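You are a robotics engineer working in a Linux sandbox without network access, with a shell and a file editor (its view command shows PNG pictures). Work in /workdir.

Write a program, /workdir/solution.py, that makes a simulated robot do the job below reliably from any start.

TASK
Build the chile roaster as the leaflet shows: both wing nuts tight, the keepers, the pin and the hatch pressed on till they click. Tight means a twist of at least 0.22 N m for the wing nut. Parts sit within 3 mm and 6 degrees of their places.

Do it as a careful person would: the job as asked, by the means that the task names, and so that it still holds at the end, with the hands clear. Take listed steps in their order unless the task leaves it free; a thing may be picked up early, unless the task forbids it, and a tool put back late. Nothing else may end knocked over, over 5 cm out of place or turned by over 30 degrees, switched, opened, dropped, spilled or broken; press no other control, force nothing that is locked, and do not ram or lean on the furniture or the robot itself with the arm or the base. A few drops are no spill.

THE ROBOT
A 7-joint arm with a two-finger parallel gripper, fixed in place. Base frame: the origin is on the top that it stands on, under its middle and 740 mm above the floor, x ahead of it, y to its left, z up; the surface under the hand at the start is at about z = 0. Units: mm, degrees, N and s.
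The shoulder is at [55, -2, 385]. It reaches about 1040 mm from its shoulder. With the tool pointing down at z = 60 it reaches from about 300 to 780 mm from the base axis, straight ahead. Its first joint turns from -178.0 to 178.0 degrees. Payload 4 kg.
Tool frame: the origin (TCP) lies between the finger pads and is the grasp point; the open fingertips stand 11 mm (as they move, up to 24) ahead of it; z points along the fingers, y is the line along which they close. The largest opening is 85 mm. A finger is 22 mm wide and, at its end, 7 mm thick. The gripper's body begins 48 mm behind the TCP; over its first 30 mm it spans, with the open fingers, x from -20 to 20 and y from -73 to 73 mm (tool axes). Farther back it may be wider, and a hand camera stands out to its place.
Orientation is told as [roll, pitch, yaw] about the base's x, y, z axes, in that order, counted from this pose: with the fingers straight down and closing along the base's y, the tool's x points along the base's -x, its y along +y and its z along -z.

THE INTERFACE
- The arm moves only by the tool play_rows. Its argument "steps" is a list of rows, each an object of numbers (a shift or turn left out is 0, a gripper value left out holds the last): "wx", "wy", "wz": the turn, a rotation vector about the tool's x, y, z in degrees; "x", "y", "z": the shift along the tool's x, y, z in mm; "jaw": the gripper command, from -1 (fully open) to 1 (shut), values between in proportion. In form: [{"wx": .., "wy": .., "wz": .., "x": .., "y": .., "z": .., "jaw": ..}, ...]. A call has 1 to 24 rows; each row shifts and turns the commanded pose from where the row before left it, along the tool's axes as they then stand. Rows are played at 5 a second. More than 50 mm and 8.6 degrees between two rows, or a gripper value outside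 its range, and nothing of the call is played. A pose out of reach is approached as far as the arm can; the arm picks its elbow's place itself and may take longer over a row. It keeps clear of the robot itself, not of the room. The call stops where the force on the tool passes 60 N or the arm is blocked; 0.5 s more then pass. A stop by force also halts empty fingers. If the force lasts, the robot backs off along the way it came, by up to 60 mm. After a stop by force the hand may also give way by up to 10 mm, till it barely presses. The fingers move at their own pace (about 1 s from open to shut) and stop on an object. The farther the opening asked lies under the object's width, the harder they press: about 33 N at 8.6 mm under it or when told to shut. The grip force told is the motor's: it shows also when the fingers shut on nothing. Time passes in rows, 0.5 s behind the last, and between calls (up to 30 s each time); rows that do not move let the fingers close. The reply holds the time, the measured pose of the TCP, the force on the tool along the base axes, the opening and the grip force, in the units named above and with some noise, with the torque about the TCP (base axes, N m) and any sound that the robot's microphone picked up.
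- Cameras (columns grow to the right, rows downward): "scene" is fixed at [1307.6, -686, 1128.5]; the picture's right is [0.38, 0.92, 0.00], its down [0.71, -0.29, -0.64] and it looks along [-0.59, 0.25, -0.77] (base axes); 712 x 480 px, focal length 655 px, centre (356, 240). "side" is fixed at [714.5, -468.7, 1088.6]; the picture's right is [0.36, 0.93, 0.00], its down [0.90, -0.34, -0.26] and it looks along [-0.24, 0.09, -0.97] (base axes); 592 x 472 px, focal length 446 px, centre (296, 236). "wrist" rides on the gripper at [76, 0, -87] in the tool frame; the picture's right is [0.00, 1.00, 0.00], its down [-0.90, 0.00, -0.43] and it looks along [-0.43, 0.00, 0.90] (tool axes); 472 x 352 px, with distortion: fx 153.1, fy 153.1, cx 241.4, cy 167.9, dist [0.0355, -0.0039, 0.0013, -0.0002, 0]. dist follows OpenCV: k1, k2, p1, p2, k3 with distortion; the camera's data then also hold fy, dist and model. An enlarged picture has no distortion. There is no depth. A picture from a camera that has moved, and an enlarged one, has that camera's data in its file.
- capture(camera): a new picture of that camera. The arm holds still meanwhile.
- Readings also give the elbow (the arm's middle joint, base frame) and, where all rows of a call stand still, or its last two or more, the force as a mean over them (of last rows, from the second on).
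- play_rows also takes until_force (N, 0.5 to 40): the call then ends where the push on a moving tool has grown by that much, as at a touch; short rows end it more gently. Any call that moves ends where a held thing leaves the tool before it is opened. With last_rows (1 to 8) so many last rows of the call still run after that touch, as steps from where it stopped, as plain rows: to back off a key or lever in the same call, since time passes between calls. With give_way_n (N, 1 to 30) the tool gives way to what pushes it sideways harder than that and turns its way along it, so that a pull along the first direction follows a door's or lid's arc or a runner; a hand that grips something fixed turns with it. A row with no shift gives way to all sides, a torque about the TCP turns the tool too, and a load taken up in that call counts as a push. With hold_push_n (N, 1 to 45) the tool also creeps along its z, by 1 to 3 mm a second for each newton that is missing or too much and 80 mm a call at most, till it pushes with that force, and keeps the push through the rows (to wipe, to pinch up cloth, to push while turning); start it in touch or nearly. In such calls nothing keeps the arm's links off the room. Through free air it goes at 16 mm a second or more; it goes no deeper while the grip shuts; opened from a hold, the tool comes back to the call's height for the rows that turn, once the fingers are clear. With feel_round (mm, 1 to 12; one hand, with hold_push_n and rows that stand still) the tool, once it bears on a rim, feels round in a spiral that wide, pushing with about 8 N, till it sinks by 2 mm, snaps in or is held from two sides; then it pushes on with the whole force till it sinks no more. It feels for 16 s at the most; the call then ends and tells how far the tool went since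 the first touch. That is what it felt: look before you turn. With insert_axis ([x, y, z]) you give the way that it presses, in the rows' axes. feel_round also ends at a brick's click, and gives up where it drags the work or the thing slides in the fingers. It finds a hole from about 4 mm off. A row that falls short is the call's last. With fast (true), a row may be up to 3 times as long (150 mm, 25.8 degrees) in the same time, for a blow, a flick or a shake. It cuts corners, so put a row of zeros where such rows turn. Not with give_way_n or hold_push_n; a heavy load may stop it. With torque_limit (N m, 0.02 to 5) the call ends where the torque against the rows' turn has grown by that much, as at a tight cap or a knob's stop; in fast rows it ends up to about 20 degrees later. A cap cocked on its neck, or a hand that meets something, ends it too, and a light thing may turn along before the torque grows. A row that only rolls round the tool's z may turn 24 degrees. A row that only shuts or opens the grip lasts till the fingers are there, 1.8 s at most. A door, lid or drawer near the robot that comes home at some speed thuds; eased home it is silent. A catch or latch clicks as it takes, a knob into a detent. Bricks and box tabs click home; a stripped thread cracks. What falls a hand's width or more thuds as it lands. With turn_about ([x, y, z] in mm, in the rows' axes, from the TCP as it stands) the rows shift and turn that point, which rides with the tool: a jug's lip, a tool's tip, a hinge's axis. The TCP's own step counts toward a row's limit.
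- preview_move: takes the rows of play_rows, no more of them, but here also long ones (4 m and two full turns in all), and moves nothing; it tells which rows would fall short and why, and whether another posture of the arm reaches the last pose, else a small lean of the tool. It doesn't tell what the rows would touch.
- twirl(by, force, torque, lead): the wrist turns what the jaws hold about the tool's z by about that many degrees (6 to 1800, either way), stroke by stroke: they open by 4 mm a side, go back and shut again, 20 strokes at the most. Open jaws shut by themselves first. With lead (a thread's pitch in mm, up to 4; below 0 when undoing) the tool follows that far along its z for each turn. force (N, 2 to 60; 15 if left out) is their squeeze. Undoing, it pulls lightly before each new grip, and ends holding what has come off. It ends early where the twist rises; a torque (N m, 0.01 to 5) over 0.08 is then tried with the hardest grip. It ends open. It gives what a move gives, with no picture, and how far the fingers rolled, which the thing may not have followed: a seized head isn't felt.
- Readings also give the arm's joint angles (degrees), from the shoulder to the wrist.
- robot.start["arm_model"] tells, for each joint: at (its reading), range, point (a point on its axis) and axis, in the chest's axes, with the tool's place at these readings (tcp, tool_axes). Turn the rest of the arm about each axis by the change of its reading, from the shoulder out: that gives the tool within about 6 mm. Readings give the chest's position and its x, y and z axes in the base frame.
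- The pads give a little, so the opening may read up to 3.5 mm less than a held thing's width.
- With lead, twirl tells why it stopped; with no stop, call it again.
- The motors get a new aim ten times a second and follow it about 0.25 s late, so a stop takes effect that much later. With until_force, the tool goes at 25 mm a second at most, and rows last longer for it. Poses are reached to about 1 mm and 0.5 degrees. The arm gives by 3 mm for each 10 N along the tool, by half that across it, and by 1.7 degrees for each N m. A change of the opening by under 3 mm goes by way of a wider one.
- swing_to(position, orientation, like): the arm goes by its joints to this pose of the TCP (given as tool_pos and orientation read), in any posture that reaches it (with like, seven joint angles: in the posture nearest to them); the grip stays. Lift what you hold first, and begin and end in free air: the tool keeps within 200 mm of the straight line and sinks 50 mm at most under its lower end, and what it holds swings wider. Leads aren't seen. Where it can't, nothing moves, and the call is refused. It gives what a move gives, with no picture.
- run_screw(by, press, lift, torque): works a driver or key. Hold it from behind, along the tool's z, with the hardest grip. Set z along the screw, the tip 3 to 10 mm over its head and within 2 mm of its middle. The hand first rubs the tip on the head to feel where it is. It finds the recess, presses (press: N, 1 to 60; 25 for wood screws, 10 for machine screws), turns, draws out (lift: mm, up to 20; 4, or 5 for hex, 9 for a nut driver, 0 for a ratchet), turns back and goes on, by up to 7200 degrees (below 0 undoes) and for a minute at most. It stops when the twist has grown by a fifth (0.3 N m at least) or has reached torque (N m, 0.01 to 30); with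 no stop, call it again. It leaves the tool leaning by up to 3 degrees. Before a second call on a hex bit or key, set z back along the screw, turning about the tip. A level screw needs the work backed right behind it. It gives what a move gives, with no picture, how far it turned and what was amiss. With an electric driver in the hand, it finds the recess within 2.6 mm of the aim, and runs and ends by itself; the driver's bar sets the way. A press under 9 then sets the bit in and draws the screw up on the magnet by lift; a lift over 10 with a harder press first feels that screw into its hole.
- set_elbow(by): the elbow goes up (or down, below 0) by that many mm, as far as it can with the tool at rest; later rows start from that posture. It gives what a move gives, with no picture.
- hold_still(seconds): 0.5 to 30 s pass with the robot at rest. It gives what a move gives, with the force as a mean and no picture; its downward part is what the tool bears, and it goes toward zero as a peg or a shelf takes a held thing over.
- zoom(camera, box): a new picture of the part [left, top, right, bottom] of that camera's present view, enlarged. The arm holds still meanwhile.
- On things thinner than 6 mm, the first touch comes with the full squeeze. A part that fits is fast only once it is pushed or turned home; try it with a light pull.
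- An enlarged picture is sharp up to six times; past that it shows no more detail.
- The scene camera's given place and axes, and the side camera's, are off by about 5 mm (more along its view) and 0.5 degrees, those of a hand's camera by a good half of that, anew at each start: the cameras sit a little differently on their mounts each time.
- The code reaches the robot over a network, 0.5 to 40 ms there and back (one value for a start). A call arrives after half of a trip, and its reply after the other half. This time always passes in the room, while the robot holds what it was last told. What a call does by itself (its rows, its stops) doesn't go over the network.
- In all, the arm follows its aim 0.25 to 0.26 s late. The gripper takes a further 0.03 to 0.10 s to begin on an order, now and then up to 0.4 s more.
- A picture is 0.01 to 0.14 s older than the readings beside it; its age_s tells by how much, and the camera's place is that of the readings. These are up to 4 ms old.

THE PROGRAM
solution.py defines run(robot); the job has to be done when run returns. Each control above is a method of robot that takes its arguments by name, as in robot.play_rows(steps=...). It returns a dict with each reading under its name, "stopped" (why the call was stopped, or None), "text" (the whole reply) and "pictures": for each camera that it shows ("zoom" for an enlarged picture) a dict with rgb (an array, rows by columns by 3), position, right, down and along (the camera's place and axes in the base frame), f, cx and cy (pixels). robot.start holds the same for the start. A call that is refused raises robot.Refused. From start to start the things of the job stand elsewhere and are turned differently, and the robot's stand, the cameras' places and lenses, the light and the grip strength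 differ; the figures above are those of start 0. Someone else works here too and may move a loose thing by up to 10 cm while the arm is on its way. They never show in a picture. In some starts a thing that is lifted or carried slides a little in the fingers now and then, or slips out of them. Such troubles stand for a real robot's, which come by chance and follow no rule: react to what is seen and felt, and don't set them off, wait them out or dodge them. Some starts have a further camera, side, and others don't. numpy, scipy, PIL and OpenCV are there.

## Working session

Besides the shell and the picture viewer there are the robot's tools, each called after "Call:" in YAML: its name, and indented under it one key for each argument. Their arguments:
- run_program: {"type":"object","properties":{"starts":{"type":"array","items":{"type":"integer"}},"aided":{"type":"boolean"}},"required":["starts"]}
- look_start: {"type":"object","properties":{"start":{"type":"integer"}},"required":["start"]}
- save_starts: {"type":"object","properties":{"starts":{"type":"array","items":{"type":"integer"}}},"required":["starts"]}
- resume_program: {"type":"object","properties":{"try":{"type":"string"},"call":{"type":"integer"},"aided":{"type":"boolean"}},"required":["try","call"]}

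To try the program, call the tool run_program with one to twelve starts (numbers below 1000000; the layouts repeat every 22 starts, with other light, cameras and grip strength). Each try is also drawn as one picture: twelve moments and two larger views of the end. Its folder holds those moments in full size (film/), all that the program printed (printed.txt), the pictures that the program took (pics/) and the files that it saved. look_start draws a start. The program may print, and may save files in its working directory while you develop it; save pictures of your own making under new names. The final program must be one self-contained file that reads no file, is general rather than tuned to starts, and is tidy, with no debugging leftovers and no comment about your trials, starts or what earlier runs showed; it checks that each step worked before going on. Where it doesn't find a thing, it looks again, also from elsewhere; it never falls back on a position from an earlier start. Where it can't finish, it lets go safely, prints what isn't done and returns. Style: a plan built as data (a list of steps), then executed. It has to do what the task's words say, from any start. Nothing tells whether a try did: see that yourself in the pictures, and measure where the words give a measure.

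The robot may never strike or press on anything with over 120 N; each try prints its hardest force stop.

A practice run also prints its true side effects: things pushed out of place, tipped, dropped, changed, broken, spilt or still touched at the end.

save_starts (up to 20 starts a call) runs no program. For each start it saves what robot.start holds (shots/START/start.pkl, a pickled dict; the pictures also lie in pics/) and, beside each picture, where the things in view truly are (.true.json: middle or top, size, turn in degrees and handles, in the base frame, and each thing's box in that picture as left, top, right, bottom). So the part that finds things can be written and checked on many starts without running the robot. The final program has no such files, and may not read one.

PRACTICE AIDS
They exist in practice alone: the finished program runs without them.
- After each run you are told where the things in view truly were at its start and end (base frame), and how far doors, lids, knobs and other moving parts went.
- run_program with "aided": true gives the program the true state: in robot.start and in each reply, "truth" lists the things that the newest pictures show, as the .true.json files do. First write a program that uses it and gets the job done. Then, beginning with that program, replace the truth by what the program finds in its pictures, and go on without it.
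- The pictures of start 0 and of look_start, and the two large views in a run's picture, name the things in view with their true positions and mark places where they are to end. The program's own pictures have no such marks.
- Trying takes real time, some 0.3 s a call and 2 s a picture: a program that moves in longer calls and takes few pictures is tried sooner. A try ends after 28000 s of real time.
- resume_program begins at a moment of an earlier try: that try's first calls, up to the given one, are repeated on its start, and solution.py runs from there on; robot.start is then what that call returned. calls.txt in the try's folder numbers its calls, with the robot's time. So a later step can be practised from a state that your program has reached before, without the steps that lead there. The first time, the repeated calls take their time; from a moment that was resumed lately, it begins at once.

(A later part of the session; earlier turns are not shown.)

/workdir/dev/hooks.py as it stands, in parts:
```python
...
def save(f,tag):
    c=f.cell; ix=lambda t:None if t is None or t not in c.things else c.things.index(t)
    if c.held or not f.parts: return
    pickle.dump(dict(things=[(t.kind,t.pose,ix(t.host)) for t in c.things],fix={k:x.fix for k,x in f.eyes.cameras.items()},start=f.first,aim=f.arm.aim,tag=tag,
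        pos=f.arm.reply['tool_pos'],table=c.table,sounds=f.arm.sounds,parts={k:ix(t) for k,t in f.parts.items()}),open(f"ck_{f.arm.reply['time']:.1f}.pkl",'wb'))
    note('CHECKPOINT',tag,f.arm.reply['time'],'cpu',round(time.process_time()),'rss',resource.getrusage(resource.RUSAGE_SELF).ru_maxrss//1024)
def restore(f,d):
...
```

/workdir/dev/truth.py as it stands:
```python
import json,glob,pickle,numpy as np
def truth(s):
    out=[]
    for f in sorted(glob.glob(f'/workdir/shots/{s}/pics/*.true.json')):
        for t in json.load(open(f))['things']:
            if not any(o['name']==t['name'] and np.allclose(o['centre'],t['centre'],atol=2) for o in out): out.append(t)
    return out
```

```bash
cd /workdir; cat src/c_vision.py; cat dev/dry.py dev/t_x.py dev/lg.sh
```

```text
# ----------------------------------------------------------------------------
# Fitting shapes to pictures by their edges.
# ----------------------------------------------------------------------------


@dataclass(eq=False)
class Camera:
    """How far a camera's given pose may be off, the weight of its pictures, and its correction in its own axes."""
    doubt: tuple
    trust: float = 1.0
    fix: np.ndarray = field(default_factory=lambda: np.eye(4))


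class View:
    """One undistorted picture, with the things that may hide others in it."""

    def __init__(self, picture, camera, blockers=()):
        self.rgb = np.ascontiguousarray(picture["rgb"], np.uint8)
        self.given = shift(picture["position"])
        axes = np.array([picture[key] for key in ("right", "down", "along")]).T
        self.given[:3, :3] = Rotation.from_matrix(axes).as_matrix()
        self.f, self.centre = picture["f"], np.array([picture["cx"], picture["cy"]]) - 0.5
        self.size = np.array(self.rgb.shape[1::-1])
        self.camera, self.blockers = camera, list(blockers)

    @property
    def pose(self):
        return self.given @ self.camera.fix

    def project(self, points):
        """Pixels and depths of points."""
        P = apply(inverse(self.pose), points)
        depth = np.maximum(P[..., 2], 1.0)
        return P[..., :2] / depth[..., None] * self.f + self.centre, depth

    def lift(self, pixels, height):
        """The points at this height that the pixels show."""
        pose = self.pose
        xy = (np.asarray(pixels, float) - self.centre) / self.f
        ray = xy @ pose[:3, :2].T + pose[:3, 2]
        return pose[:3, 3] + ray * ((height - pose[2, 3]) / np.minimum(ray[..., 2:], -0.05))

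    def contains(self, pixels, margin=3):
        return ((pixels >= margin) & (pixels < self.size - margin)).all(-1)

    def unblocked(self, points, others=()):
        """Which points nothing hides; others are further (shape, pose) pairs."""
        eye, free = self.pose[:3, 3], np.ones(len(points), bool)
        ray = unit(points - eye)
        for shape, pose in [*self.blockers, *others]:
            near = free & (norm(cross(ray, apply(pose, shape.middle) - eye)) < shape.radius)
            if near.any():
                back = inverse(pose)
                free[near] = ~shape.hides(apply(back, points[near]), apply(back, eye))
        return free

    def outline(self, shape, pose, others=(), most=450):
        """The shape's visible edge samples: points and directions in its own frame."""
        P, D = shape.edges[:2]
        i, rim = shape.facing(apply(inverse(pose), self.pose[:3, 3]))
        i = i[self.contains(self.project(apply(pose, P[i]))[0])]
        i = evenly(i, min(most, len(i)))
        i = i[self.unblocked(apply(pose, P[i]), [(shape, pose), *others])]
        return P[i], D[i], rim[i]

    def normals(self, points, directions):
        """Pixels and depths of edge samples, with their unit normals in the picture."""
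        pixels, depth = self.project(points)
        along = unit(self.project(points + 0.1 * directions)[0] - pixels)
        return pixels, depth, np.c_[-along[:, 1], along[:, 0]]

    def steps(self, pixels, normals, reach, keep=5):
        """Offsets and strengths of the clearest changes of colour along each normal."""
        stride = max(1.0, reach / 24)
        offsets = np.arange(-int(reach / stride) - 2, int(reach / stride) + 3) * stride
        low, high = np.maximum([pixels.min(0) - reach - 8, pixels.max(0) + reach + 8], 0).astype(int)
        image = np.sqrt(self.rgb[low[1]:high[1], low[0]:high[0]].astype(np.float32) + 12)
        image, line = cv2.GaussianBlur(image, (0, 0), 0.6 * stride), 0
        for side in (-2.0, -1.0, 0.0, 1.0, 2.0):
            start = pixels - low + side * np.c_[normals[:, 1], -normals[:, 0]]
            grid = (start[:, None] + offsets[:, None] * normals[:, None]).astype(np.float32)
            line = line + cv2.remap(image, grid, None, cv2.INTER_LINEAR, borderMode=cv2.BORDER_REPLICATE) / 5
        slope = norm(line[:, 2:] - line[:, :-2])
        before, here, after = slope[:, :-2], slope[:, 1:-1], slope[:, 2:]
        strength = np.where((here > before) & (here >= after), here - 0.7 * np.median(slope, 1)[:, None], 0)
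        place = offsets[2:-2] + stride * (after - before) / np.maximum(4 * here - 2 * before - 2 * after, 1e-6)
        best = np.argsort(-strength, 1)[:, :keep]
        return np.take_along_axis(place, best, 1), np.maximum(np.take_along_axis(strength, best, 1), 0)


@dataclass(eq=False)
class Body:
    """A shape at a pose. doubt: how far it may be off, as turns about its pivot and shifts in the given axes.

    riders are further (shape, pose in the body's frame) pairs that go along with it.
    """
    shape: Shape
    pose: np.ndarray
    doubt: tuple = (0.01, 0.01, 10, 10, 10, 0.01)
    axes: np.ndarray = field(default_factory=lambda: np.eye(3))
    riders: tuple = ()
    pivot: np.ndarray = None
    support: float = 0.0
    samples: int = 0

    @property
    def centre(self):
        return apply(self.pose, self.shape.middle if self.pivot is None else self.pivot)

    @property
    def parts(self):
        return [(self.shape, self.pose), *((shape, self.pose @ pose) for shape, pose in self.riders)]


def match(view, body, others, reach):
    """Pairs the body's visible edge samples with candidate edges in the picture."""
    parts, lines = body.parts, []
    for i, (shape, pose) in enumerate(parts):
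        P, D, rim = view.outline(shape, pose, [*others, *parts[:i], *parts[i + 1:]])
        lines.append((apply(pose, P), D @ pose[:3, :3].T, rim))
    points, directions, rim = (np.concatenate(column) for column in zip(*lines))
    if len(points) < 6:
        return None
    P, (pixels, depth, normals) = apply(inverse(body.pose), points), view.normals(points, directions)
    offsets, strength = view.steps(pixels, normals, max(4.0, reach * view.f / depth.mean()))
    trust = strength ** 2 / (strength ** 2 + 0.35 ** 2) * (0.4 + 0.6 * strength / (strength.max(1)[:, None] + 1e-6))
    return P, normals, np.sum(pixels * normals, 1)[:, None] + offsets, trust * np.where(rim, 1, 0.6)[:, None]


def residuals(view, body, matched, spread):
    """Each sample's miss of its edge in mm, its weight, and how the miss grows as the point moves."""
    P, normals, targets, trust = matched
    points, pose = apply(body.pose, P), view.pose
    pixels, depth = view.project(points)
    scale = depth / view.f
    misses = (np.sum(pixels * normals, 1)[:, None] - targets) * scale[:, None]
    width = np.hypot(spread, 0.7 * scale)
    odds = trust * np.exp(-0.5 * (misses / width[:, None]) ** 2)
    total = odds.sum(1)
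    miss = (odds * misses).sum(1) / (total + 1e-9)
    weight = total / (total + 0.25) / width ** 2
    slant = np.sum((pixels - view.centre) * normals, 1) / view.f
    return points, miss, weight, np.c_[normals, -slant] @ pose[:3, :3].T, width


def fit(bodies, views, others=(), cameras=(), reach=6.0):
    """Moves the bodies, and corrects the cameras, until the edges lie on those in the views."""
    unknowns = [*bodies, *cameras]
    prior = 1 / np.concatenate([np.array(u.doubt, float) for u in unknowns]) ** 2
    moved = np.zeros(len(prior))
    stages = [r for r in (reach, reach / 2, reach / 4) if r > 1.6] + [1.2, 0.8]
    for stage in stages:
        pairs = [(view, b, match(view, body, [p for o in bodies if o is not body for p in o.parts] + list(others), stage))
                 for view in views for b, body in enumerate(bodies)]
        pairs = [pair for pair in pairs if pair[2] is not None]
        for spread in np.array([0.55, 0.5, 0.42, 0.35, 0.3, 0.25]) * stage:
            H, g = np.diag(prior), prior * moved
            for view, b, matched in pairs:
                body = bodies[b]
                points, miss, weight, grow, _ = residuals(view, body, matched, spread)
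                J = np.zeros((len(miss), len(prior)))
                lever = np.radians(cross(points - body.centre, grow))
                J[:, 6 * b:6 * b + 6] = np.c_[lever @ body.axes, grow @ body.axes]
                for c, camera in enumerate(cameras, len(bodies)):
                    if camera is view.camera:
                        pose = view.pose
                        lever = np.radians(cross(points - pose[:3, 3], grow))
                        J[:, 6 * c:6 * c + 6] = -np.c_[lever @ pose[:3, :3], grow @ pose[:3, :3]]
                weight = weight * min(1, 40 / len(miss)) ** 0.5 * min(1, stage / 8) * view.camera.trust
                H, g = H + J.T @ (J * weight[:, None]), g + J.T @ (miss * weight)
            step = -np.linalg.solve(H, g)
            moved += step
            for body, (w, v) in zip(bodies, step.reshape(-1, 2, 3)):
                body.pose = shift(body.axes @ v) @ turn_about(body.centre, body.axes @ w) @ body.pose
            for camera, (w, v) in zip(cameras, step.reshape(-1, 2, 3)[len(bodies):]):
                camera.fix = camera.fix @ shift(v) @ turn(w)
    for b, body in enumerate(bodies):
        hits = [residuals(view, body, matched, 0.35) for view, k, matched in pairs if k == b]
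        hits = np.concatenate([weight * width ** 2 for _, _, weight, _, width in hits] or [np.zeros(0)])
        body.samples, body.support = len(hits), np.sum(hits > 0.35) / max(len(hits), 25)
"""dry run: planning only, with a kinematic stand-in for the robot"""
exec(open('/workdir/dev/core.py').read())
from truth import truth
import traceback
class Again(Exception): pass
class Fake:
    class Refused(Exception): pass
    def __init__(s,start): s.start=start; s.t=0
    def reply(s,stopped=None):
        o=Rotation.from_matrix((s.pose@DOWN)[:3,:3]).as_euler('xyz',degrees=True)
        return dict(time=s.t,tool_pos=s.pose[:3,3].tolist(),orientation=o.tolist(),ft_force=[0,0,0],wrist_torque=[0,0,0],width=s.width,stopped=stopped,text='',**{'joint angles':list(s.q)})
    def check(s,what):
        c=s.f.cell; sh=[(hand_at(s.width),s.pose)]
        r=c.room(sh,1,s.skip())
        if c.held and not s.inserting: r=min(r,c.room([(c.held.shape,s.pose@c.in_hand)],1,[t for t in c.things if apart(c.held.pose,s.pose@c.in_hand)[0]<45 and False]) if apart(s.f.source.pose,s.pose@c.in_hand)[0]>s.f.source.stroke+5 else 1)
        if r<0.3:
            s.warn.add(f'{s.step}:{what}:touch')
            note('TOUCH',what,r,[(t.kind,gap(*sh[0],t.shape,t.pose,3),c.held and gap(c.held.shape,s.pose@c.in_hand,t.shape,t.pose,3)) for t in c.things if t is not c.held and min(gap(*sh[0],t.shape,t.pose,3),gap(c.held.shape,s.pose@c.in_hand,t.shape,t.pose,3) if c.held else 3)<1])
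        if not c.arm_is_free(s.q,60): s.warn.add(f'{s.step}:{what}:arm')
    def skip(s): return s.target
    def play_rows(s,steps,**o):
        assert 1<=len(steps)<=24
        for r in steps:
            d=np.array([r.get(k,0) for k in 'xyz']); w=np.array([r.get(k,0) for k in ('wx','wy','wz')]); m=3 if o.get('fast') else 1
            assert norm(d)<=50*m and (norm(w)<=8.6*m or norm(w[:2])<1e-3 and abs(w[2])<=24),(r,o)
            s.pose=s.pose@shift(d)@turn(w); s.t+=max(.2,norm(d)/25 if 'until_force' in o else 0)
            if 'jaw' in r: s.width=max((1-r['jaw'])*42.5,s.stop_at if r['jaw']>0.99 or s.width>=s.stop_at>0 else 0)
            q=posture(s.pose)
            if q is None: s.warn.add(f'{s.step}:unreach'); note('UNREACH',s.q,s.pose[:3,3])
            else:
                if abs(roll(q)-roll(s.q))>100: s.warn.add(f'{s.step}:rolljump'); note('ROLLJUMP',s.q,q)
                if norm(q-s.q)>100: note('JUMP',s.q,q,sys._getframe(2).f_code.co_name,sys._getframe(3).f_code.co_name)
                s.q=min(q,flipped(q),key=lambda x:norm(x-s.q))
            if norm(d)+norm(w)>0: s.check(sys._getframe(3).f_code.co_name+'/'+sys._getframe(4).f_code.co_name)
        s.t+=.5
        return s.reply()
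    def swing_to(s,position,orientation,like):
        s.t+=np.abs(np.array(like)-s.q).max()/25+.5; s.q=np.array(like); s.pose=link_poses(s.q)[2]
        s.pose=placed(ORIGIN,position); s.pose[:3,:3]=Rotation.from_euler('xyz',orientation,degrees=True).as_matrix()@DOWN[:3,:3]
        return s.reply()
def setup(layout,ck=None):
    run=[r for r in sorted(glob.glob('runs/03[5-9]_start*')) if int(r.split('start')[1])%22==layout][0]
    d=pickle.load(open(ck or sorted(glob.glob(run+'/ck_*.pkl'))[0],'rb'))
    r=Fake(d['start']); f=Fitter(r); restore(f,d); f.cell.note_table(); r.f=f; r.pose=d['aim']; r.q=posture(r.pose); r.width=85.; r.stop_at=0; r.warn=set(); r.target=[]; r.inserting=False; r.step=''; r.routes=[]
    f.arm.take(r.reply(),r.pose); _F[0]=f
    e=f.eyes; e.confirm=lambda t:None; e.sight=lambda:None
    e.examine=lambda t:e.come_to_see(t)
    def inspect(t,st): t.pose=st.pose; e.come_to_see(t); r.inserting=False; r.target=[]
    e.inspect=inspect
    pick=f.pick
    def pick2(t): r.stop_at=f.grip.width; r.target=[t]; r.inserting=False; r.routes.append(f"{angle_between((t.pose@f.grip.pose)[:3,2],-Z):.0f}>{angle_between((f.goal.pose@f.grip.pose)[:3,2],-Z):.0f}"); pick(t)
    f.pick=pick2
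    def push(st,force,past,*a,**k):
        r.inserting=True; f.arm.line(shift(st.way*f.offset(st)[0])@f.arm.aim,2.5,until_force=force); f.arm.sounds+=['snap']; return 0
    f.push=push
    shove=f.shove
    def shove2(ts):
        r.stop_at=0; r.target=list(ts); n=len(f.cell.things); s=[(t,next(f.shoves(t),None)) for t in ts]; shove(ts)
        if len(f.cell.things)<n:
            t,(tool,mv)=[x for x in s if x[1] is not None][0]; t.pose=shift(mv-7*unit(mv))@t.pose; f.cell.things.append(t); r.routes.append(f'shove{angle_between(tool[:3,2],-Z):.0f}/{angle_between(mv,(SHOULDER-t.middle)*(1,1,0)):.0f}'); raise Again()
    f.shove=shove2
    return r,f
def nutjob(r,f,step,seat):
    nut=f.parts[step.nut]; j=NutJob(f,nut); j.look=lambda:True; j.total=0; n=0; used=collections.Counter(); r.target=[nut]; r.inserting=True
    stroke=j.stroke
    while j.total<400 and n<25:
        j.find_nut(); h,a,b=j.best_stroke(False); r.stop_at=3 if h.bears==SNUG else 14; stroke(h,a,b); n+=1
    out=f'{n/j.total*180:.1f}/half'
    bad=''
    for a in range(-90,90,15):
        nut.pose=j.seat@turn(Z,a)
        try: h,s0,s1=j.best_stroke(True); bad+=('P' if h.press else 'T' if h.bears==TIGHT else 'c' if h.gain>=0 else 'h').swapcase() if s0-s1+min(0,h.gain)<25 else ('P' if h.press else 'T' if h.bears==TIGHT else 'C' if h.gain>=0 else 'H')
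        except Setback: bad+='-'
    f.parts[step.name]=nut
    return out+':'+bad.replace('C','C')
if __name__=='__main__':
  LOG[0]=open('/dev/null','w') if '-v' not in sys.argv else sys.stdout
  for L in [int(a) for a in sys.argv[1:] if a.isdigit()]:
    r,f=setup(L); out=[]; t0=time.time(); T=true_things(truth(L))
    err=[(min([norm((o.middle-t.middle)) for o in T if o.kind==t.kind] or [0]),t.kind) for t in f.cell.things if t.kind not in ('stand','leaflet')]
    out.append('err%.1f%s'%max(err))
    for st in PLAN[1:]:
        r.step=st.name.replace(' ','_'); r.routes=[]; t1=time.time()
        try:
            if isinstance(st,Tighten):
                if '-n' in sys.argv: out.append(nutjob(r,f,st,0))
                else: f.parts[st.name]=f.parts[st.nut]; f.parts[st.nut].pose=f.parts[st.nut].pose@shift(0,0,-6)
            elif isinstance(st,Secure): VARIANT[1]=1; r.stop_at=0; r.target=[f.parts[n] for n in st.clicked]; st.do(f)
            elif isinstance(st,Fit):
                for _ in range(7):
                    with contextlib.suppress(Again): st.do(f); break
                else: raise Setback('shoves')
                out.append(st.kind[:3]+':'+','.join(r.routes))
        except Setback as e:
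            out.append(f'[{st.name}: {e} {r.routes}]')
            if '-v' in sys.argv: traceback.print_exc()
            if isinstance(st,Fit):
                t=f.cell.held or [t for t in f.cell.every(st.kind) if not t.host][0]; f.cell.held=None
                t.host=f.parts[st.host]; t.pose=t.host.pose@st.place; f.parts[st.name]=t
        if time.time()-t1>8: out[-1]+=f'({time.time()-t1:.0f}s)'
    print(L,*out,f'sim {r.t:.0f}',*sorted(r.warn),flush=True)
__name__='x'; exec(open('/workdir/dev/dry.py').read())
r,f=setup(16,'runs/041_start126/ck_789.2.pkl'); c=f.cell; nut=f.parts['left wing nut']; r.target=[nut]
j=NutJob(f,nut); j.look=lambda:True; j.total=0; j.find_nut()
h,a,b=j.best_stroke(False); print(HOLDS.index(h),a,b); f.arm.open(h.opening)
goal=shift(0,0,LIFT)@j.seat@shift(0,0,j.height(nut.pose))@h.at(a)
print(posture(goal),c.room(c.moving(goal),12),f.arm.joints,apart(f.arm.pose,goal),c.wrist_follows(goal),c.line_is_free(f.arm.pose,goal),c.can_reach(goal))
for level in (55,95,135,175):
    here,there=c.above(f.arm.pose,level),c.above(goal,level); print(level,here is not None,there is not None,there is not None and posture(there))
for up in range(0,120,10): print(up,round(float(c.room(c.moving(shift(0,0,up)@goal),25)),1),c.can_reach(shift(0,0,up)@goal),posture(shift(0,0,up)@goal))
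#!/bin/bash
# lg.sh run from to [pattern]
awk -v a=$2 -v b=$3 '$1>=a && $1<=b' runs/$1/log.txt | grep -v " build \| align \| calibrate \| hover " | grep -v "d \[-\?0 -\?0 -\?0\] r" | sed 's/the force on the tool changed b.*/F/; s/stopped in row//; s/; the commanded.*//' | grep "${4:-.}" | cut -c1-140
```

```bash
cd /workdir; for s in 114 119 123 125; do echo "== $s"; grep -h "VARIANT\|CHECKPOINT\|SETBACK" runs/041_start$s/log.txt | awk '{printf "%s ",$0; print ""}' | sed 's/ cpu.*//; s/CHECKPOINT/CK/' | cut -c1-110 | tr '\n' ';' ; echo; done
```

```text
== 114
0 VARIANT 0 ;86 CK left upright 86.1;127 CK right upright 127.2;167 CK left wing nut 167.4;182 SETBACK left wing nut the fingers missed the nut ;204 CK left wing nut 204.1;234 CK tightening the left wing nut 233.6;610 CK right wing nut 610.5;644 CK tightening the right wing nut 644.2;1084 CK flame spreader 1084;1165 CK drum 1165;1201 CK left keeper 1201.2;1253 CK right keeper 1253;1288 CK crank 1288.3;1416 CK linch pin 1416.2;1463 CK hatch 1463;1501 CK turning the hatch uppermost 1501;1504 CK making sure of the clicks 1504.4;
== 119
0 VARIANT 0 ;75 CK left upright 75.3;117 CK right upright 117.2;134 SETBACK right upright a swing was stopped (the held thing left the tool; the commanded pose is now the mea;138 CK right upright 138.4;180 CK left wing nut 179.6;208 CK tightening the left wing nut 207.7;560 CK right wing nut 560.3;600 CK tightening the right wing nut 599.6;1097 CK flame spreader 1097;1125 SETBACK flame spreader a swing was stopped (the held thing left the tool; the commanded pose is now the m;1130 CK flame spreader 1130.5;1171 CK drum 1170.7;1204 CK left keeper 1204.3;1225 SETBACK left keeper there is no free way for the arm ;1253 CK left keeper 1253.4;1281 SETBACK left keeper a move was stopped (stopped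 in row 5: the held thing left the tool; the commanded pos;1284 CK left keeper 1284.5;1336 CK right keeper 1336.3;1375 CK crank 1375.1;1422 CK linch pin 1422.5;1468 CK hatch 1468.4;1509 CK turning the hatch uppermost 1509;1511 CK making sure of the clicks 1511.4;
== 123
0 VARIANT 0 ;91 CK left upright 91.3;127 CK right upright 126.8;160 CK left wing nut 159.9;188 CK tightening the left wing nut 188.5;723 CK right wing nut 723;760 CK tightening the right wing nut 759.8;1095 CK flame spreader 1095;1139 CK drum 1139.1;1175 CK left keeper 1174.7;1207 CK right keeper 1206.9;1250 CK crank 1250.5;1353 CK linch pin 1352.7;1404 CK hatch 1404.2;1443 CK turning the hatch uppermost 1442.8;1461 CK making sure of the clicks 1461.2;
== 125
0 VARIANT 0 ;83 CK left upright 83.4;124 CK right upright 123.9;164 CK left wing nut 164.1;202 CK tightening the left wing nut 202.4;569 SETBACK tightening the left wing nut there is no free way for the arm ;581 CK tightening the left wing nut 581.4;624 CK right wing nut 624.2;660 CK tightening the right wing nut 659.8;1007 CK flame spreader 1007.3;1053 CK drum 1053.3;1094 CK left keeper 1094.2;1132 CK right keeper 1132;1173 CK crank 1173;1230 CK linch pin 1230.5;1274 CK hatch 1274.5;1316 CK turning the hatch uppermost 1316;1319 CK making sure of the clicks 1318.6;
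```

```bash
cd /workdir; dev/lg.sh 041_start127 1400 1900 | head -60
```

```text
1402 fit136 drum d [-1.15 0.14 -0] r [-2.35 -0 -0.13] sup 0.91 987 
1402 route pin 1.34 lean 0.02 1.28 14 22 True
1414 fit137 pin d [1.14 0.39 -0] r [-0 0.02 -0.09] sup 0.98 54 
1419 gripped 14 14 [-0.07 0.47 0.2] [-0.06 0.16 0.15]
1428 fit139 pin d [0.28 -0.21 -0.53] r [-0.82 -0.9 0.02] sup 0.82 162 11
1432 over (17.12 [-0.33 0.31 -0.01])
1434 pushed 4 (7.3 [0.24 -0.08 0]) [-0.4 1.2 -1.3] 14 F
1436 HEARD heard: snap
1436 felt (1.31 [0.59 0.03 0]) [-0.56 -0.47 4.74]  5: it sank and bears again, or is held from two sides
1442 fit141 pin d [0.16 -0.24 0.65] r [-1.69 -1.05 -0.07] sup 0.95 133 
1442 sits 0.65 1.99 (snap)
1442 CHECKPOINT hatch 1441.6 cpu 175 rss 350
1444 fit143 drum d [0.31 0.05 0] r [1.82 -0 -0.05] sup 0.92 938 
1444 route hatch 1.41 lean 15.01 11.9 20 22 True
1451 fit144 hatch d [0.5 0.57 0.01] r [-0.04 0.01 0.12] sup 0.96 196 
1457 gripped 19.8 20 [-0.31 0.23 0.33] [0.09 -0.09 -0.07]
1467 fit146 hatch d [0.52 -0.17 -0.42] r [-0.11 0.78 0.23] sup 0.98 505 
1472 over (11.37 [0.24 -0.53 0.03])
1474 HEARD heard: snap
1474 pushed 4 (1.84 [-0.09 0.84 -0.05]) [0.1 0.8 0.5] 19.8 F
1479 fit148 hatch d [0.07 -0.29 0.61] r [0.42 0.37 -0.95] sup 0.43 630 18
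1479 SETBACK hatch the hatch isn't seen at its place
1479 spot hatch 0.73 [1059.96 79.03 15.05] [0 0 1]
1479 CHECKPOINT hatch 1478.8 cpu 191 rss 350
1493 fit152 drum d [0.09 -0.2 -0] r [5.63 0 0.07] sup 0.73 929 
1493 SETBACK hatch no grip leads the hatch to its place
1493 CHECKPOINT hatch 1492.6 cpu 197 rss 350
1500 fit157 drum d [0.02 -0.09 -0] r [0.04 0 0.04] sup 0.73 930 
1500 SETBACK hatch no grip leads the hatch to its place
1500 CHECKPOINT hatch 1500.4 cpu 202 rss 350
1507 fit162 drum d [0 -0.01 -0] r [-0.05 0 0.02] sup 0.72 932 
1507 SETBACK hatch no grip leads the hatch to its place
1507 CHECKPOINT hatch 1507.3 cpu 207 rss 350
1514 fit167 drum d [0.01 -0.03 -0.01] r [-0.08 0 0.02] sup 0.73 932 
1514 SETBACK hatch no grip leads the hatch to its place
1514 CHECKPOINT hatch 1514.3 cpu 212 rss 350
1521 fit172 drum d [0.01 0.04 -0] r [0.01 0 0] sup 0.72 937 
1521 SETBACK hatch no grip leads the hatch to its place
1521 CHECKPOINT hatch 1521.2 cpu 217 rss 350
1528 fit177 drum d [-0.02 0.06 -0] r [0.12 0 0.01] sup 0.74 937 
1528 SETBACK hatch no grip leads the hatch to its place
1528 CHECKPOINT hatch 1528.2 cpu 222 rss 350
1535 fit182 drum d [-0.02 -0.04 -0.01] r [-0.05 0 0] sup 0.74 939 
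1535 SETBACK hatch no grip leads the hatch to its place
```

```bash
cd /workdir; python dev/mont.py /tmp/m.jpg 1 1416 352 runs/041_start127/fit148.jpg runs/041_start127/fit152.jpg; ls runs/041_start127 | grep -v "^fit\|^ck_"; cat dev/mont.py
```

```text
calls.txt
film
film.png
log.txt
pics
printed.txt
solution.py
import sys
from PIL import Image, ImageDraw
def mont(files,out,cols=2,size=None,label=True):
    ims=[Image.open(f).convert('RGB') if isinstance(f,str) else Image.fromarray(f) for f in files]
    w,h=size or ims[0].size
    rows=(len(ims)+cols-1)//cols
    M=Image.new('RGB',(w*cols,h*rows))
    for i,im in enumerate(ims):
        s=min(w/im.size[0],h/im.size[1])
        im=im.resize((int(im.size[0]*s),int(im.size[1]*s)),Image.LANCZOS) if s!=1 else im
        if label:
            ImageDraw.Draw(im).text((3,3),files[i].replace('runs/','').replace('/pics','')[-34:] if isinstance(files[i],str) else str(i),fill=(255,0,255))
        M.paste(im,((i%cols)*w,(i//cols)*h))
    M.save(out)
if __name__=='__main__':
    out,cols,w,h=sys.argv[1:5]
    mont(sys.argv[5:],out,int(cols),(int(w),int(h)))
```

View /tmp/m.jpg

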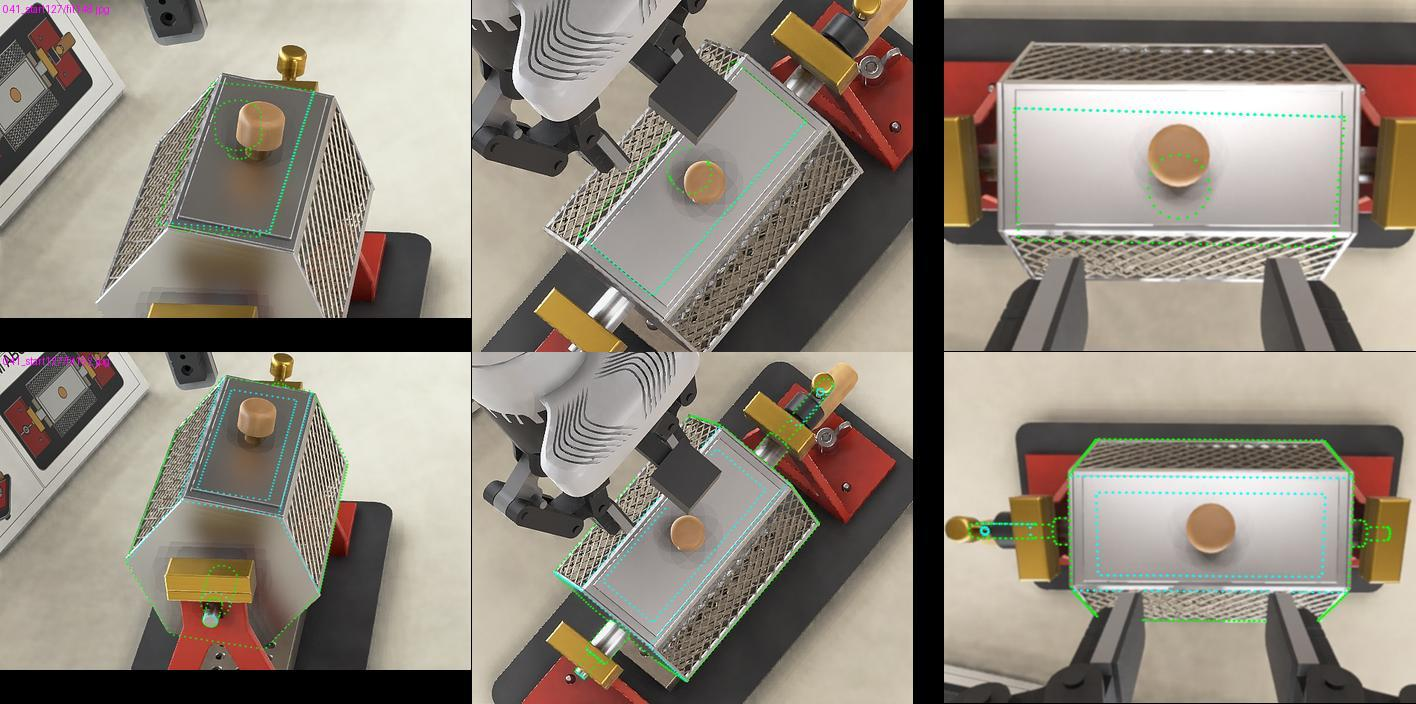

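```bash
cd /workdir; grep -n "right wing nut" runs/041_start124/log.txt | head -3; dev/lg.sh 041_start124 600 700 | tail -32; python dev/mont.py /tmp/m.jpg 1 1416 352 runs/041_start124/fit045.jpg runs/041_start124/fit047.jpg runs/041_start124/fit049.jpg
```

```text
135:534 CHECKPOINT right wing nut 534.1 cpu 127 rss 430
152:589 SETBACK right wing nut the nut isn't seen at its place
170:676 CHECKPOINT right wing nut 675.6 cpu 183 rss 430
623 spot nut 0.27 [-129.69 159.89 7.26] [-0.31 -0.95 -0.02]
623 spot nut 0.27 [-129.69 159.89 7.26] [-0.31 -0.95 -0.02]
651 spot nut 0.26 [-168.55 33.53 15.52] [-0.2 0.03 0.98]
651 spot nut 0.26 [-168.55 33.53 15.52] [-0.2 0.03 0.98]
676 spot nut 0.25 [-115.95 171.86 9.73] [0.14 -0.92 0.38]
676 spot nut 0.25 [-115.95 171.86 9.73] [0.14 -0.92 0.38]
676 CHECKPOINT right wing nut 675.6 cpu 183 rss 430
676 SETBACK right wing nut no nut is found
690 spot nut 0.31 [-117.5 172.72 11.74] [0.12 -0.89 0.45]
690 spot nut 0.31 [-117.5 172.72 11.74] [0.12 -0.89 0.45]
690 spot nut 0.34 [-140.37 139.06 7.26] [-0.31 -0.95 -0.02]
690 spot nut 0.24 [785.35 414.79 7.26] [0.31 -0.95 -0.02]
```

View /tmp/m.jpg

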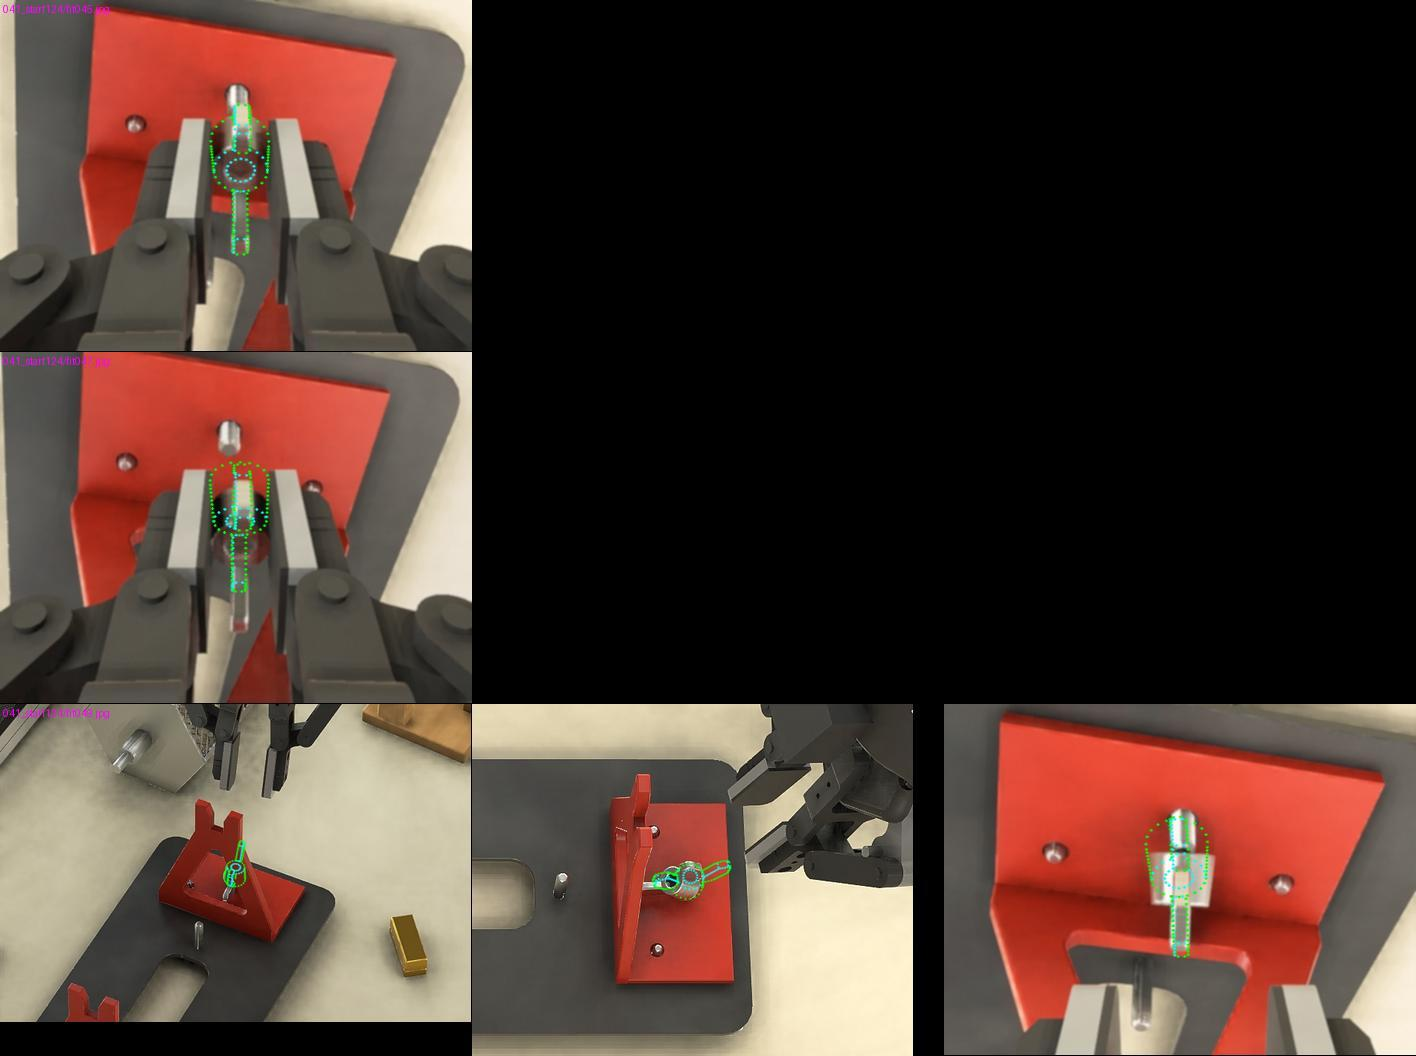

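```bash
cd /workdir; sed -n 135,152p runs/041_start124/log.txt | cut -c1-170; echo; for d in runs/03[89]_start* runs/041_start*; do awk -v d=${d#runs/} '/CHECKPOINT (left|right) wing nut/{on=1} /CHECKPOINT tight|CHECKPOINT flame/{on=0} on&&/route nut/{r=$6" "$7" w"$8} on&&/ fit.* nut d/{l=$0} on&&/ over /{sub(/.* nut /,"",l); s=l} on&&/pushed|felt/{printf "%s %s | %s | %s %s %s %s %s %s %s\n", d,r,s,$2,$3,$4,$5,$6,$7,$8; s=""}' $d/log.txt; done | cut -c1-170
```

```text
534 CHECKPOINT right wing nut 534.1 cpu 127 rss 430
534 route nut 3.27 lean 0.01 0.07 14 10 True
543 fit43 nut d [0.18 -0.32 -0] r [0.01 0.01 0.4] sup 0.97 168 
548 gripped 14.7 14 [-0.49 -0.11 -0.35] [0.04 0.02 -0.02]
550 hover (1 0.92 0.83)
560 fit44 build d [0.45 -0.17 0] r [-0 0 0.06] sup 0.85 334 
560 fit45 nut d [0.63 0.06 -1.05] r [0.42 0.72 0.44] sup 0.94 152 
563 over (11.65 [0.02 -0.77 -0])
564 pushed 4 (6.25 [0.02 -0.22 -0]) [-0.9 0.4 -0.4] 14.7 the force on the tool changed by
575 felt (-5.95 [-5.27 -3.2 -0.01]) [-0.23 -0.84 7.04] stopped in row 5: it sank and bears again, or is held from two sides; the commanded pose is now the measured o ()
577 hover (1 0.92 0.83)
578 fit46 build d [-2.98 -2.66 0] r [-0 0 0.47] sup 0.81 327 
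578 fit47 nut d [-0.41 0.13 0.43] r [0.34 20.11 0.89] sup 0.72 161 14
582 over (10.92 [0.2 -0.31 0])
584 pushed 4 (0.82 [-0.11 -0.31 -0]) [-1.1 1 0.4] 14.7 the force on the tool changed by
589 fit48 build d [0.23 0.34 0] r [-0 0 0.22] sup 0.91 1649 
589 fit49 nut d [1.78 -0.68 0.66] r [-2.61 -0.1 1.48] sup 0.55 397 18
589 SETBACK right wing nut the nut isn't seen at its place

038_start100 0 0.11 w14 | d [-0.1 -0.71 -0.97] r [-0.11 1.23 0.1] sup 0.99 200 | pushed 4 (0.56 [0.48 0.19 0]) [-1.2
038_start100 0.01 0.11 w14 |  | pushed 2.5 (0.54 [1.08 0.24 0]) [0.3
038_start100 0 0.11 w14 |  | pushed 2.5 (0.43 [-0.67 -0.14 0]) [-0.4
038_start100 0.01 0.11 w14 | d [-0.01 -0.28 0.34] r [-0.73 -0.12 0.96] sup 0.93 40 | pushed 4 (5.91 [0.42 1.42 0]) [-0.9
038_start100 0.01 0.11 w14 |  | felt (0.02 [-1.26 -0.66 -0]) [-0.57 -0.25
038_start89 0.01 0.18 w14 | d [0.03 -0.89 -1.27] r [0.01 0.86 0.1] sup 0.92 145 | pushed 4 (1.62 [0.68 0.15 -0]) [0.3
038_start89 0.02 0.18 w14 | d [0.02 -0.06 -0.04] r [-0.33 -0.17 0.41] sup 0.9 10 | pushed 4 (5.55 [0.79 1.18 0]) [0.3
038_start89 0.02 0.18 w14 |  | felt (-0.54 [-0.46 -1.08 -0]) [0.11 -0.16
038_start90 0.01 0.05 w14 | d [0.25 0.12 -0.38] r [-0.1 -0.07 -0.72] sup 0.96 252 | pushed 4 (0.38 [0.56 0.29 -0]) [0.4
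038_start90 0.01 0.05 w14 | d [0.02 0.26 0.02] r [0.5 -0.38 -0.42] sup 1 24 | pushed 4 (-0.32 [0.1 0.03 -0]) [-0.5
038_start91 0 0.03 w14 | d [0.74 -0.02 -0.4] r [-0.19 -0.34 0.65] sup 0.99 213 | pushed 4 (5.38 [0.25 0.48 -0]) [-0.6
038_start91 0 0.03 w14 |  | felt (-1.1 [-0.8 -0.35 0]) [-0.62 -0.07
038_start91 0.02 0.03 w14 | d [0.19 -1.16 -0.47] r [-2.89 -1.3 3.45] sup 0.87 142 | pushed 4 (0.27 [-0.14 0.64 -0]) [0.6
038_start93 0.01 0.15 w14 | d [-0.19 -0.31 -0.32] r [0.17 -0.33 -0.3] sup 0.96 214 | pushed 4 (0.59 [0.13 -0.66 -0]) [-0.6
038_start93 0.01 0.15 w14 | d [0.48 -0.48 0.34] r [-0.23 0.12 -0.49] sup 0.98 122 | pushed 4 (-0.66 [0.6 -0.31 -0]) [0.8
038_start95 0 0.04 w14 | d [0.27 0.3 0.05] r [0.17 1.18 -0.19] sup 0.97 129 | pushed 4 (6.51 [0.87 0.58 0]) [-0.5
038_start95 0 0.04 w14 |  | felt (-4.79 [0.16 1.49 0]) [-0.74 -0.56
038_start95 0 0 w35.6 |  | pushed 2.5 (0.22 [0.18 0.05 0]) [-1.2
038_start95 0.01 0.04 w14 | d [-0.04 0.02 0.08] r [-0.02 0.53 0.16] sup 0.97 62 | pushed 4 (-0.07 [-0.28 -0.24 -0]) [0.1
038_start96 0.03 0.05 w14 | d [0.36 0.26 -0.34] r [-0.49 0.48 1.52] sup 0.97 152 | pushed 4 (0.18 [-0.33 -0.78 -0]) [-0.5
038_start96 0.01 0 w35.6 |  | pushed 2.5 (-0 [-0.6 0.11 0]) [0
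038_start96 0.01 0.05 w14 | d [-0.14 0.09 -1.02] r [0.02 -1.04 -0.22] sup 0.97 77 | pushed 4 (6.91 [1.2 -0.51 -0]) [0.3
038_start96 0.01 0.05 w14 |  | felt (0.51 [-1.43 1.48 0]) [0.03 -1.15
041_start114 0.01 0.19 w14 | d [0.36 -0.58 -0.87] r [0.43 0.35 0.28] sup 0.92 223  | pushed 4 (0.37 [0.68 -0.31 0]) [-0.6
041_start114 0.02 0.19 w14 | d [0.22 -0.42 -0.07] r [-0.42 1.47 0.05] sup 0.96 228  | pushed 4 (0.29 [0.21 0.05 0]) [0.5
041_start116 0.01 0.09 w14 | d [0.3 0.23 -0.26] r [0.11 0.4 0.47] sup 0.94 260  | pushed 4 (0.09 [0.14 -0.81 -0]) [0
041_start119 0.01 0.05 w14 | d [0.25 -0.08 -0.35] r [-0.4 0.67 0.33] sup 0.97 152  | pushed 4 (-0.01 [-0.39 0.05 0]) [0
041_start119 0.02 0.05 w14 | d [0.61 -0.2 -0.21] r [-0.18 0.56 1.33] sup 0.96 206  | pushed 4 (6.1 [0.3 1.39 -0]) [0
041_start119 0.02 0.05 w14 |  | felt (-0.11 [-1.34 0.22 0]) [-0.05 -0.38
041_start123 0.01 0.14 w14 | d [0.44 0.16 -0.61] r [0.04 0.1 -0.93] sup 0.94 129  | pushed 4 (0.77 [0.21 -0.78 -0]) [-0.7
041_start123 0.03 0.14 w14 | d [-0.09 0.16 0.04] r [0.15 0.78 0.08] sup 0.96 209  | pushed 4 (-0.2 [0.05 -0.11 -0]) [0.1
041_start124 0 0.06 w14 | d [0.72 -0.38 -0.8] r [-1.25 0.21 -0.08] sup 0.93 206  | pushed 4 (0.76 [0.72 -0.33 0]) [0.4
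041_start124 0.01 0.07 w14 | d [0.63 0.06 -1.05] r [0.42 0.72 0.44] sup 0.94 152  | pushed 4 (6.25 [0.02 -0.22 -0]) [-0.9
041_start124 0.01 0.07 w14 |  | felt (-5.95 [-5.27 -3.2 -0.01]) [-0.23 -0.84
041_start124 0.01 0.07 w14 | d [-0.41 0.13 0.43] r [0.34 20.11 0.89] sup 0.72 161 14 | pushed 4 (0.82 [-0.11 -0.31 -0]) [-1.1
041_start125 0.01 0.06 w14 | d [0.61 -0.2 -0.6] r [-1.03 1.45 -0.27] sup 0.98 145  | pushed 4 (6.18 [0.58 0.98 0]) [-0.6
041_start125 0.01 0.06 w14 |  | felt (0.28 [0.44 0.13 0]) [-0.48 -1.88
041_start125 0.01 0.06 w14 | d [0.15 0.11 -0.37] r [-0.32 0.36 0.06] sup 0.96 225  | pushed 4 (0.27 [0.05 0.48 -0]) [0
041_start126 15.01 15 w14 |  | pushed 2.5 (-0.21 [-0.34 0.69 0]) [0.4
041_start126 0.01 0.08 w14 | d [0.59 -0.49 -0.1] r [-0.7 0.56 0.05] sup 0.95 232  | pushed 4 (0.33 [-0.23 -0.07 0]) [0.1
041_start127 0.03 0.08 w14 | d [0.91 -0.41 0.29] r [-0.57 0.12 -0.01] sup 0.95 270  | pushed 4 (-0.54 [-0.14 -0.66 -0]) [-0.1
041_start127 0.01 0.09 w14 | d [0.64 -0.26 0.04] r [0.41 -0.1 0.66] sup 0.96 248  | pushed 4 (0.05 [-0.24 -0.19 -0]) [0
```

```bash
cd /workdir; for k in "upright" "spreader" "drum" "keeper" "pin" "hatch"; do echo "== $k"; for d in runs/03[89]_start* runs/04[01]_start*; do awk -v k=$k -v d=${d#*start} '/CHECKPOINT/{on=($0~k)} on&&/ over /{printf "| %s: ",d; o=1} on&&o&&/pushed|felt/{gsub(/[\[\(\]\)]/,""); if($2=="pushed") printf "p%s %.1f/%.1f ",$3,$4,sqrt($5*$5+$6*$6); else printf "F %.1f/%.1f ",$3,sqrt($4*$4+$5*$5)} on&&o&&/HEARD/{printf "%s ",$4} on&&/ sits /{printf "s%.1f/%.1f ",$3,$4; o=0}' $d/log.txt; done; echo; done
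```

```text
== upright
| 100: p4 0.1/0.5 s0.6/0.4 | 100: p4 0.4/0.7 s0.8/0.1 | 89: p4 0.4/0.9 s0.5/0.2 | 89: p4 -0.2/0.3 s0.6/0.2 | 90: p4 16.5/0.9 F 0.5/1.1 s0.8/0.2 | 90: p4 0.5/0.2 s0.4/0.2 | 91: p4 0.5/0.7 s0.5/0.2 | 91: p4 0.3/0.5 s0.6/0.2 | 93: p4 0.3/0.4 s0.2/0.1 | 93: p4 0.3/0.5 s0.8/0.3 | 95: p4 0.8/0.5 s0.6/0.0 | 95: p4 0.2/0.5 s0.4/0.1 | 96: p4 1.4/0.8 s0.7/0.2 | 96: p4 -0.3/0.7 s0.7/0.1 | 114: p4 0.5/0.8 s0.7/0.4 | 114: p4 1.3/1.3 s0.8/0.3 | 116: p4 -0.2/0.6 s0.6/0.2 | 116: p4 0.7/0.2 s0.5/0.2 | 119: p4 1.6/0.7 s0.8/0.2 | 119: p4 0.4/0.2 s0.4/0.2 | 123: p4 0.1/0.9 s0.8/0.4 | 123: p4 0.2/0.5 s0.1/0.1 | 124: p4 0.4/0.5 s0.6/0.1 | 124: p4 0.7/0.4 s0.6/0.3 | 125: p4 0.4/0.3 s0.3/0.2 | 125: p4 0.2/1.0 s0.8/0.2 | 126: p4 -0.1/0.7 s0.5/0.0 | 126: p4 0.1/0.5 s0.3/0.1 | 127: p4 0.2/0.4 s0.3/0.3 | 127: p4 0.4/0.4 s0.5/0.1 
== spreader
| 100: p4 0.7/0.3 s0.5/0.5 | 89: p4 0.5/0.0 s0.5/0.5 | 90: p4 -0.4/0.7 s0.6/0.4 | 91: p4 0.3/0.6 s0.4/0.5 | 93: p4 -0.3/0.7 s0.8/0.3 | 95: p4 -0.2/0.3 s0.6/0.3 | 96: p4 0.2/0.5 s0.7/0.2 | 114: p4 10.5/1.8 F 0.7/1.4 s1.1/0.7 | 119: p4 -0.1/0.4 s0.3/0.2 | 123: p4 -0.5/1.3 s0.9/0.5 | 125: p4 0.1/0.5 s0.1/0.6 | 127: p4 0.5/0.1 s0.2/0.6 
== drum
| 100: p4 1.1/1.9 s1.1/0.5 | 89: p4 0.4/1.6 s1.4/0.4 | 90: p4 1.2/0.8 s0.8/0.4 | 91: p4 1.1/1.1 s1.0/0.3 | 93: p4 0.7/1.4 s1.1/5.9 | 95: p4 1.6/0.4 s0.7/2.2 | 96: p4 0.8/1.0 s1.0/4.4 | 114: p4 0.9/1.4 s1.1/0.6 | 119: p4 0.6/0.5 s0.8/4.6 | 123: p4 1.0/0.8 s0.8/0.2 | 125: p4 0.4/0.5 s1.0/1.4 | 127: p4 0.8/0.7 s1.1/0.2 
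== keeper
| 100: p4 -0.4/0.7 s0.4/0.3 | 100: p4 -0.2/0.5 s0.2/1.2 | 89: p4 0.2/0.2 s0.3/0.5 | 89: p4 5.6/0.7 F -0.4/2.4 s0.8/0.5 | 90: p4 0.2/0.3 s0.7/0.6 | 90: p4 0.2/0.5 s0.7/0.7 | 91: p4 -0.1/0.4 s1.0/0.5 | 91: p4 0.8/0.4 s0.3/0.8 | 93: p4 0.4/0.8 s0.2/0.7 | 93: p4 -0.3/0.4 s1.1/0.7 | 95: p4 0.2/0.3 s0.2/0.9 | 95: p4 0.8/0.2 s0.6/0.8 | 96: p4 0.5/0.7 s0.3/0.5 | 96: p4 0.0/0.6 s0.1/0.7 | 114: snap p4 -1.3/0.9 s1.1/0.4 | 114: p4 6.9/0.1 snap F 0.6/0.7 s0.7/6.0 | 119: snap p4 0.2/0.3 s1.6/0.5 | 119: snap p4 -0.0/0.5 s0.3/1.7 | 123: snap p4 0.4/0.3 s1.1/0.5 | 123: snap p4 0.3/0.3 s0.4/0.6 | 125: snap p4 0.6/0.4 s0.3/0.8 | 125: snap p4 0.3/1.3 s0.7/0.8 | 127: snap p4 0.9/0.6 s1.3/0.1 | 127: snap p4 -0.1/0.3 s0.4/1.1 
== pin
| 100: p4 5.9/0.3 F 1.5/1.1 s1.1/0.9 | 89: p4 5.9/1.1 F 1.4/0.8 s0.6/0.8 | 91: p4 5.8/0.2 F 0.6/0.3 s0.7/0.8 | 93: p4 17.9/0.4 F -8.9/2.4 p10 -8.9/2.3 p16 -9.6/2.0 p26 -17.4/2.5 | 93: p4 -4.4/1.1 p10 -9.8/0.6 p16 -12.3/0.7 p26 -15.0/1.1 | 93: p4 -4.3/0.3 p10 -8.0/0.9 p16 -9.0/0.8 p26 -17.4/1.4 | 95: p4 5.0/0.2 F 0.4/0.5 s1.2/1.1 | 96: p4 5.8/1.9 F 0.0/1.0 s0.8/0.4 | 93: p4 15.0/0.3 F 1.2/0.6 s1.0/0.4 | 90: p4 6.7/0.7 F 1.0/0.6 s0.8/2.0 | 114: p4 6.4/0.5 snap F 1.1/0.2 s1.3/1.3 | 119: p4 6.1/0.2 snap F 0.5/0.4 s0.4/1.3 | 123: p4 5.0/0.2 snap F -0.1/0.3 s0.4/0.5 | 125: p4 6.0/0.8 snap F 0.2/0.6 s1.4/1.8 | 127: p4 7.3/0.3 snap F 1.3/0.6 s0.7/2.0 
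== hatch
| 100: p4 1.1/0.8 s2.9/2.5 | 89: p4 1.2/1.0 s1.1/4.5 | 91: p4 1.2/0.6 s1.4/3.9 | 95: p4 1.6/0.3 s1.2/0.4 | 96: p4 1.2/0.7 s1.0/0.7 | 93: p4 1.1/0.9 s0.9/2.1 | 90: p4 0.8/0.8 s1.5/2.9 | 114: snap p4 1.6/0.7 s1.1/0.1 | 119: snap p4 1.1/0.5 s2.4/1.9 | 123: snap p4 1.3/0.2 s1.2/0.6 | 125: snap p4 2.1/0.5 s1.3/0.8 | 127: snap p4 1.8/0.8 
```

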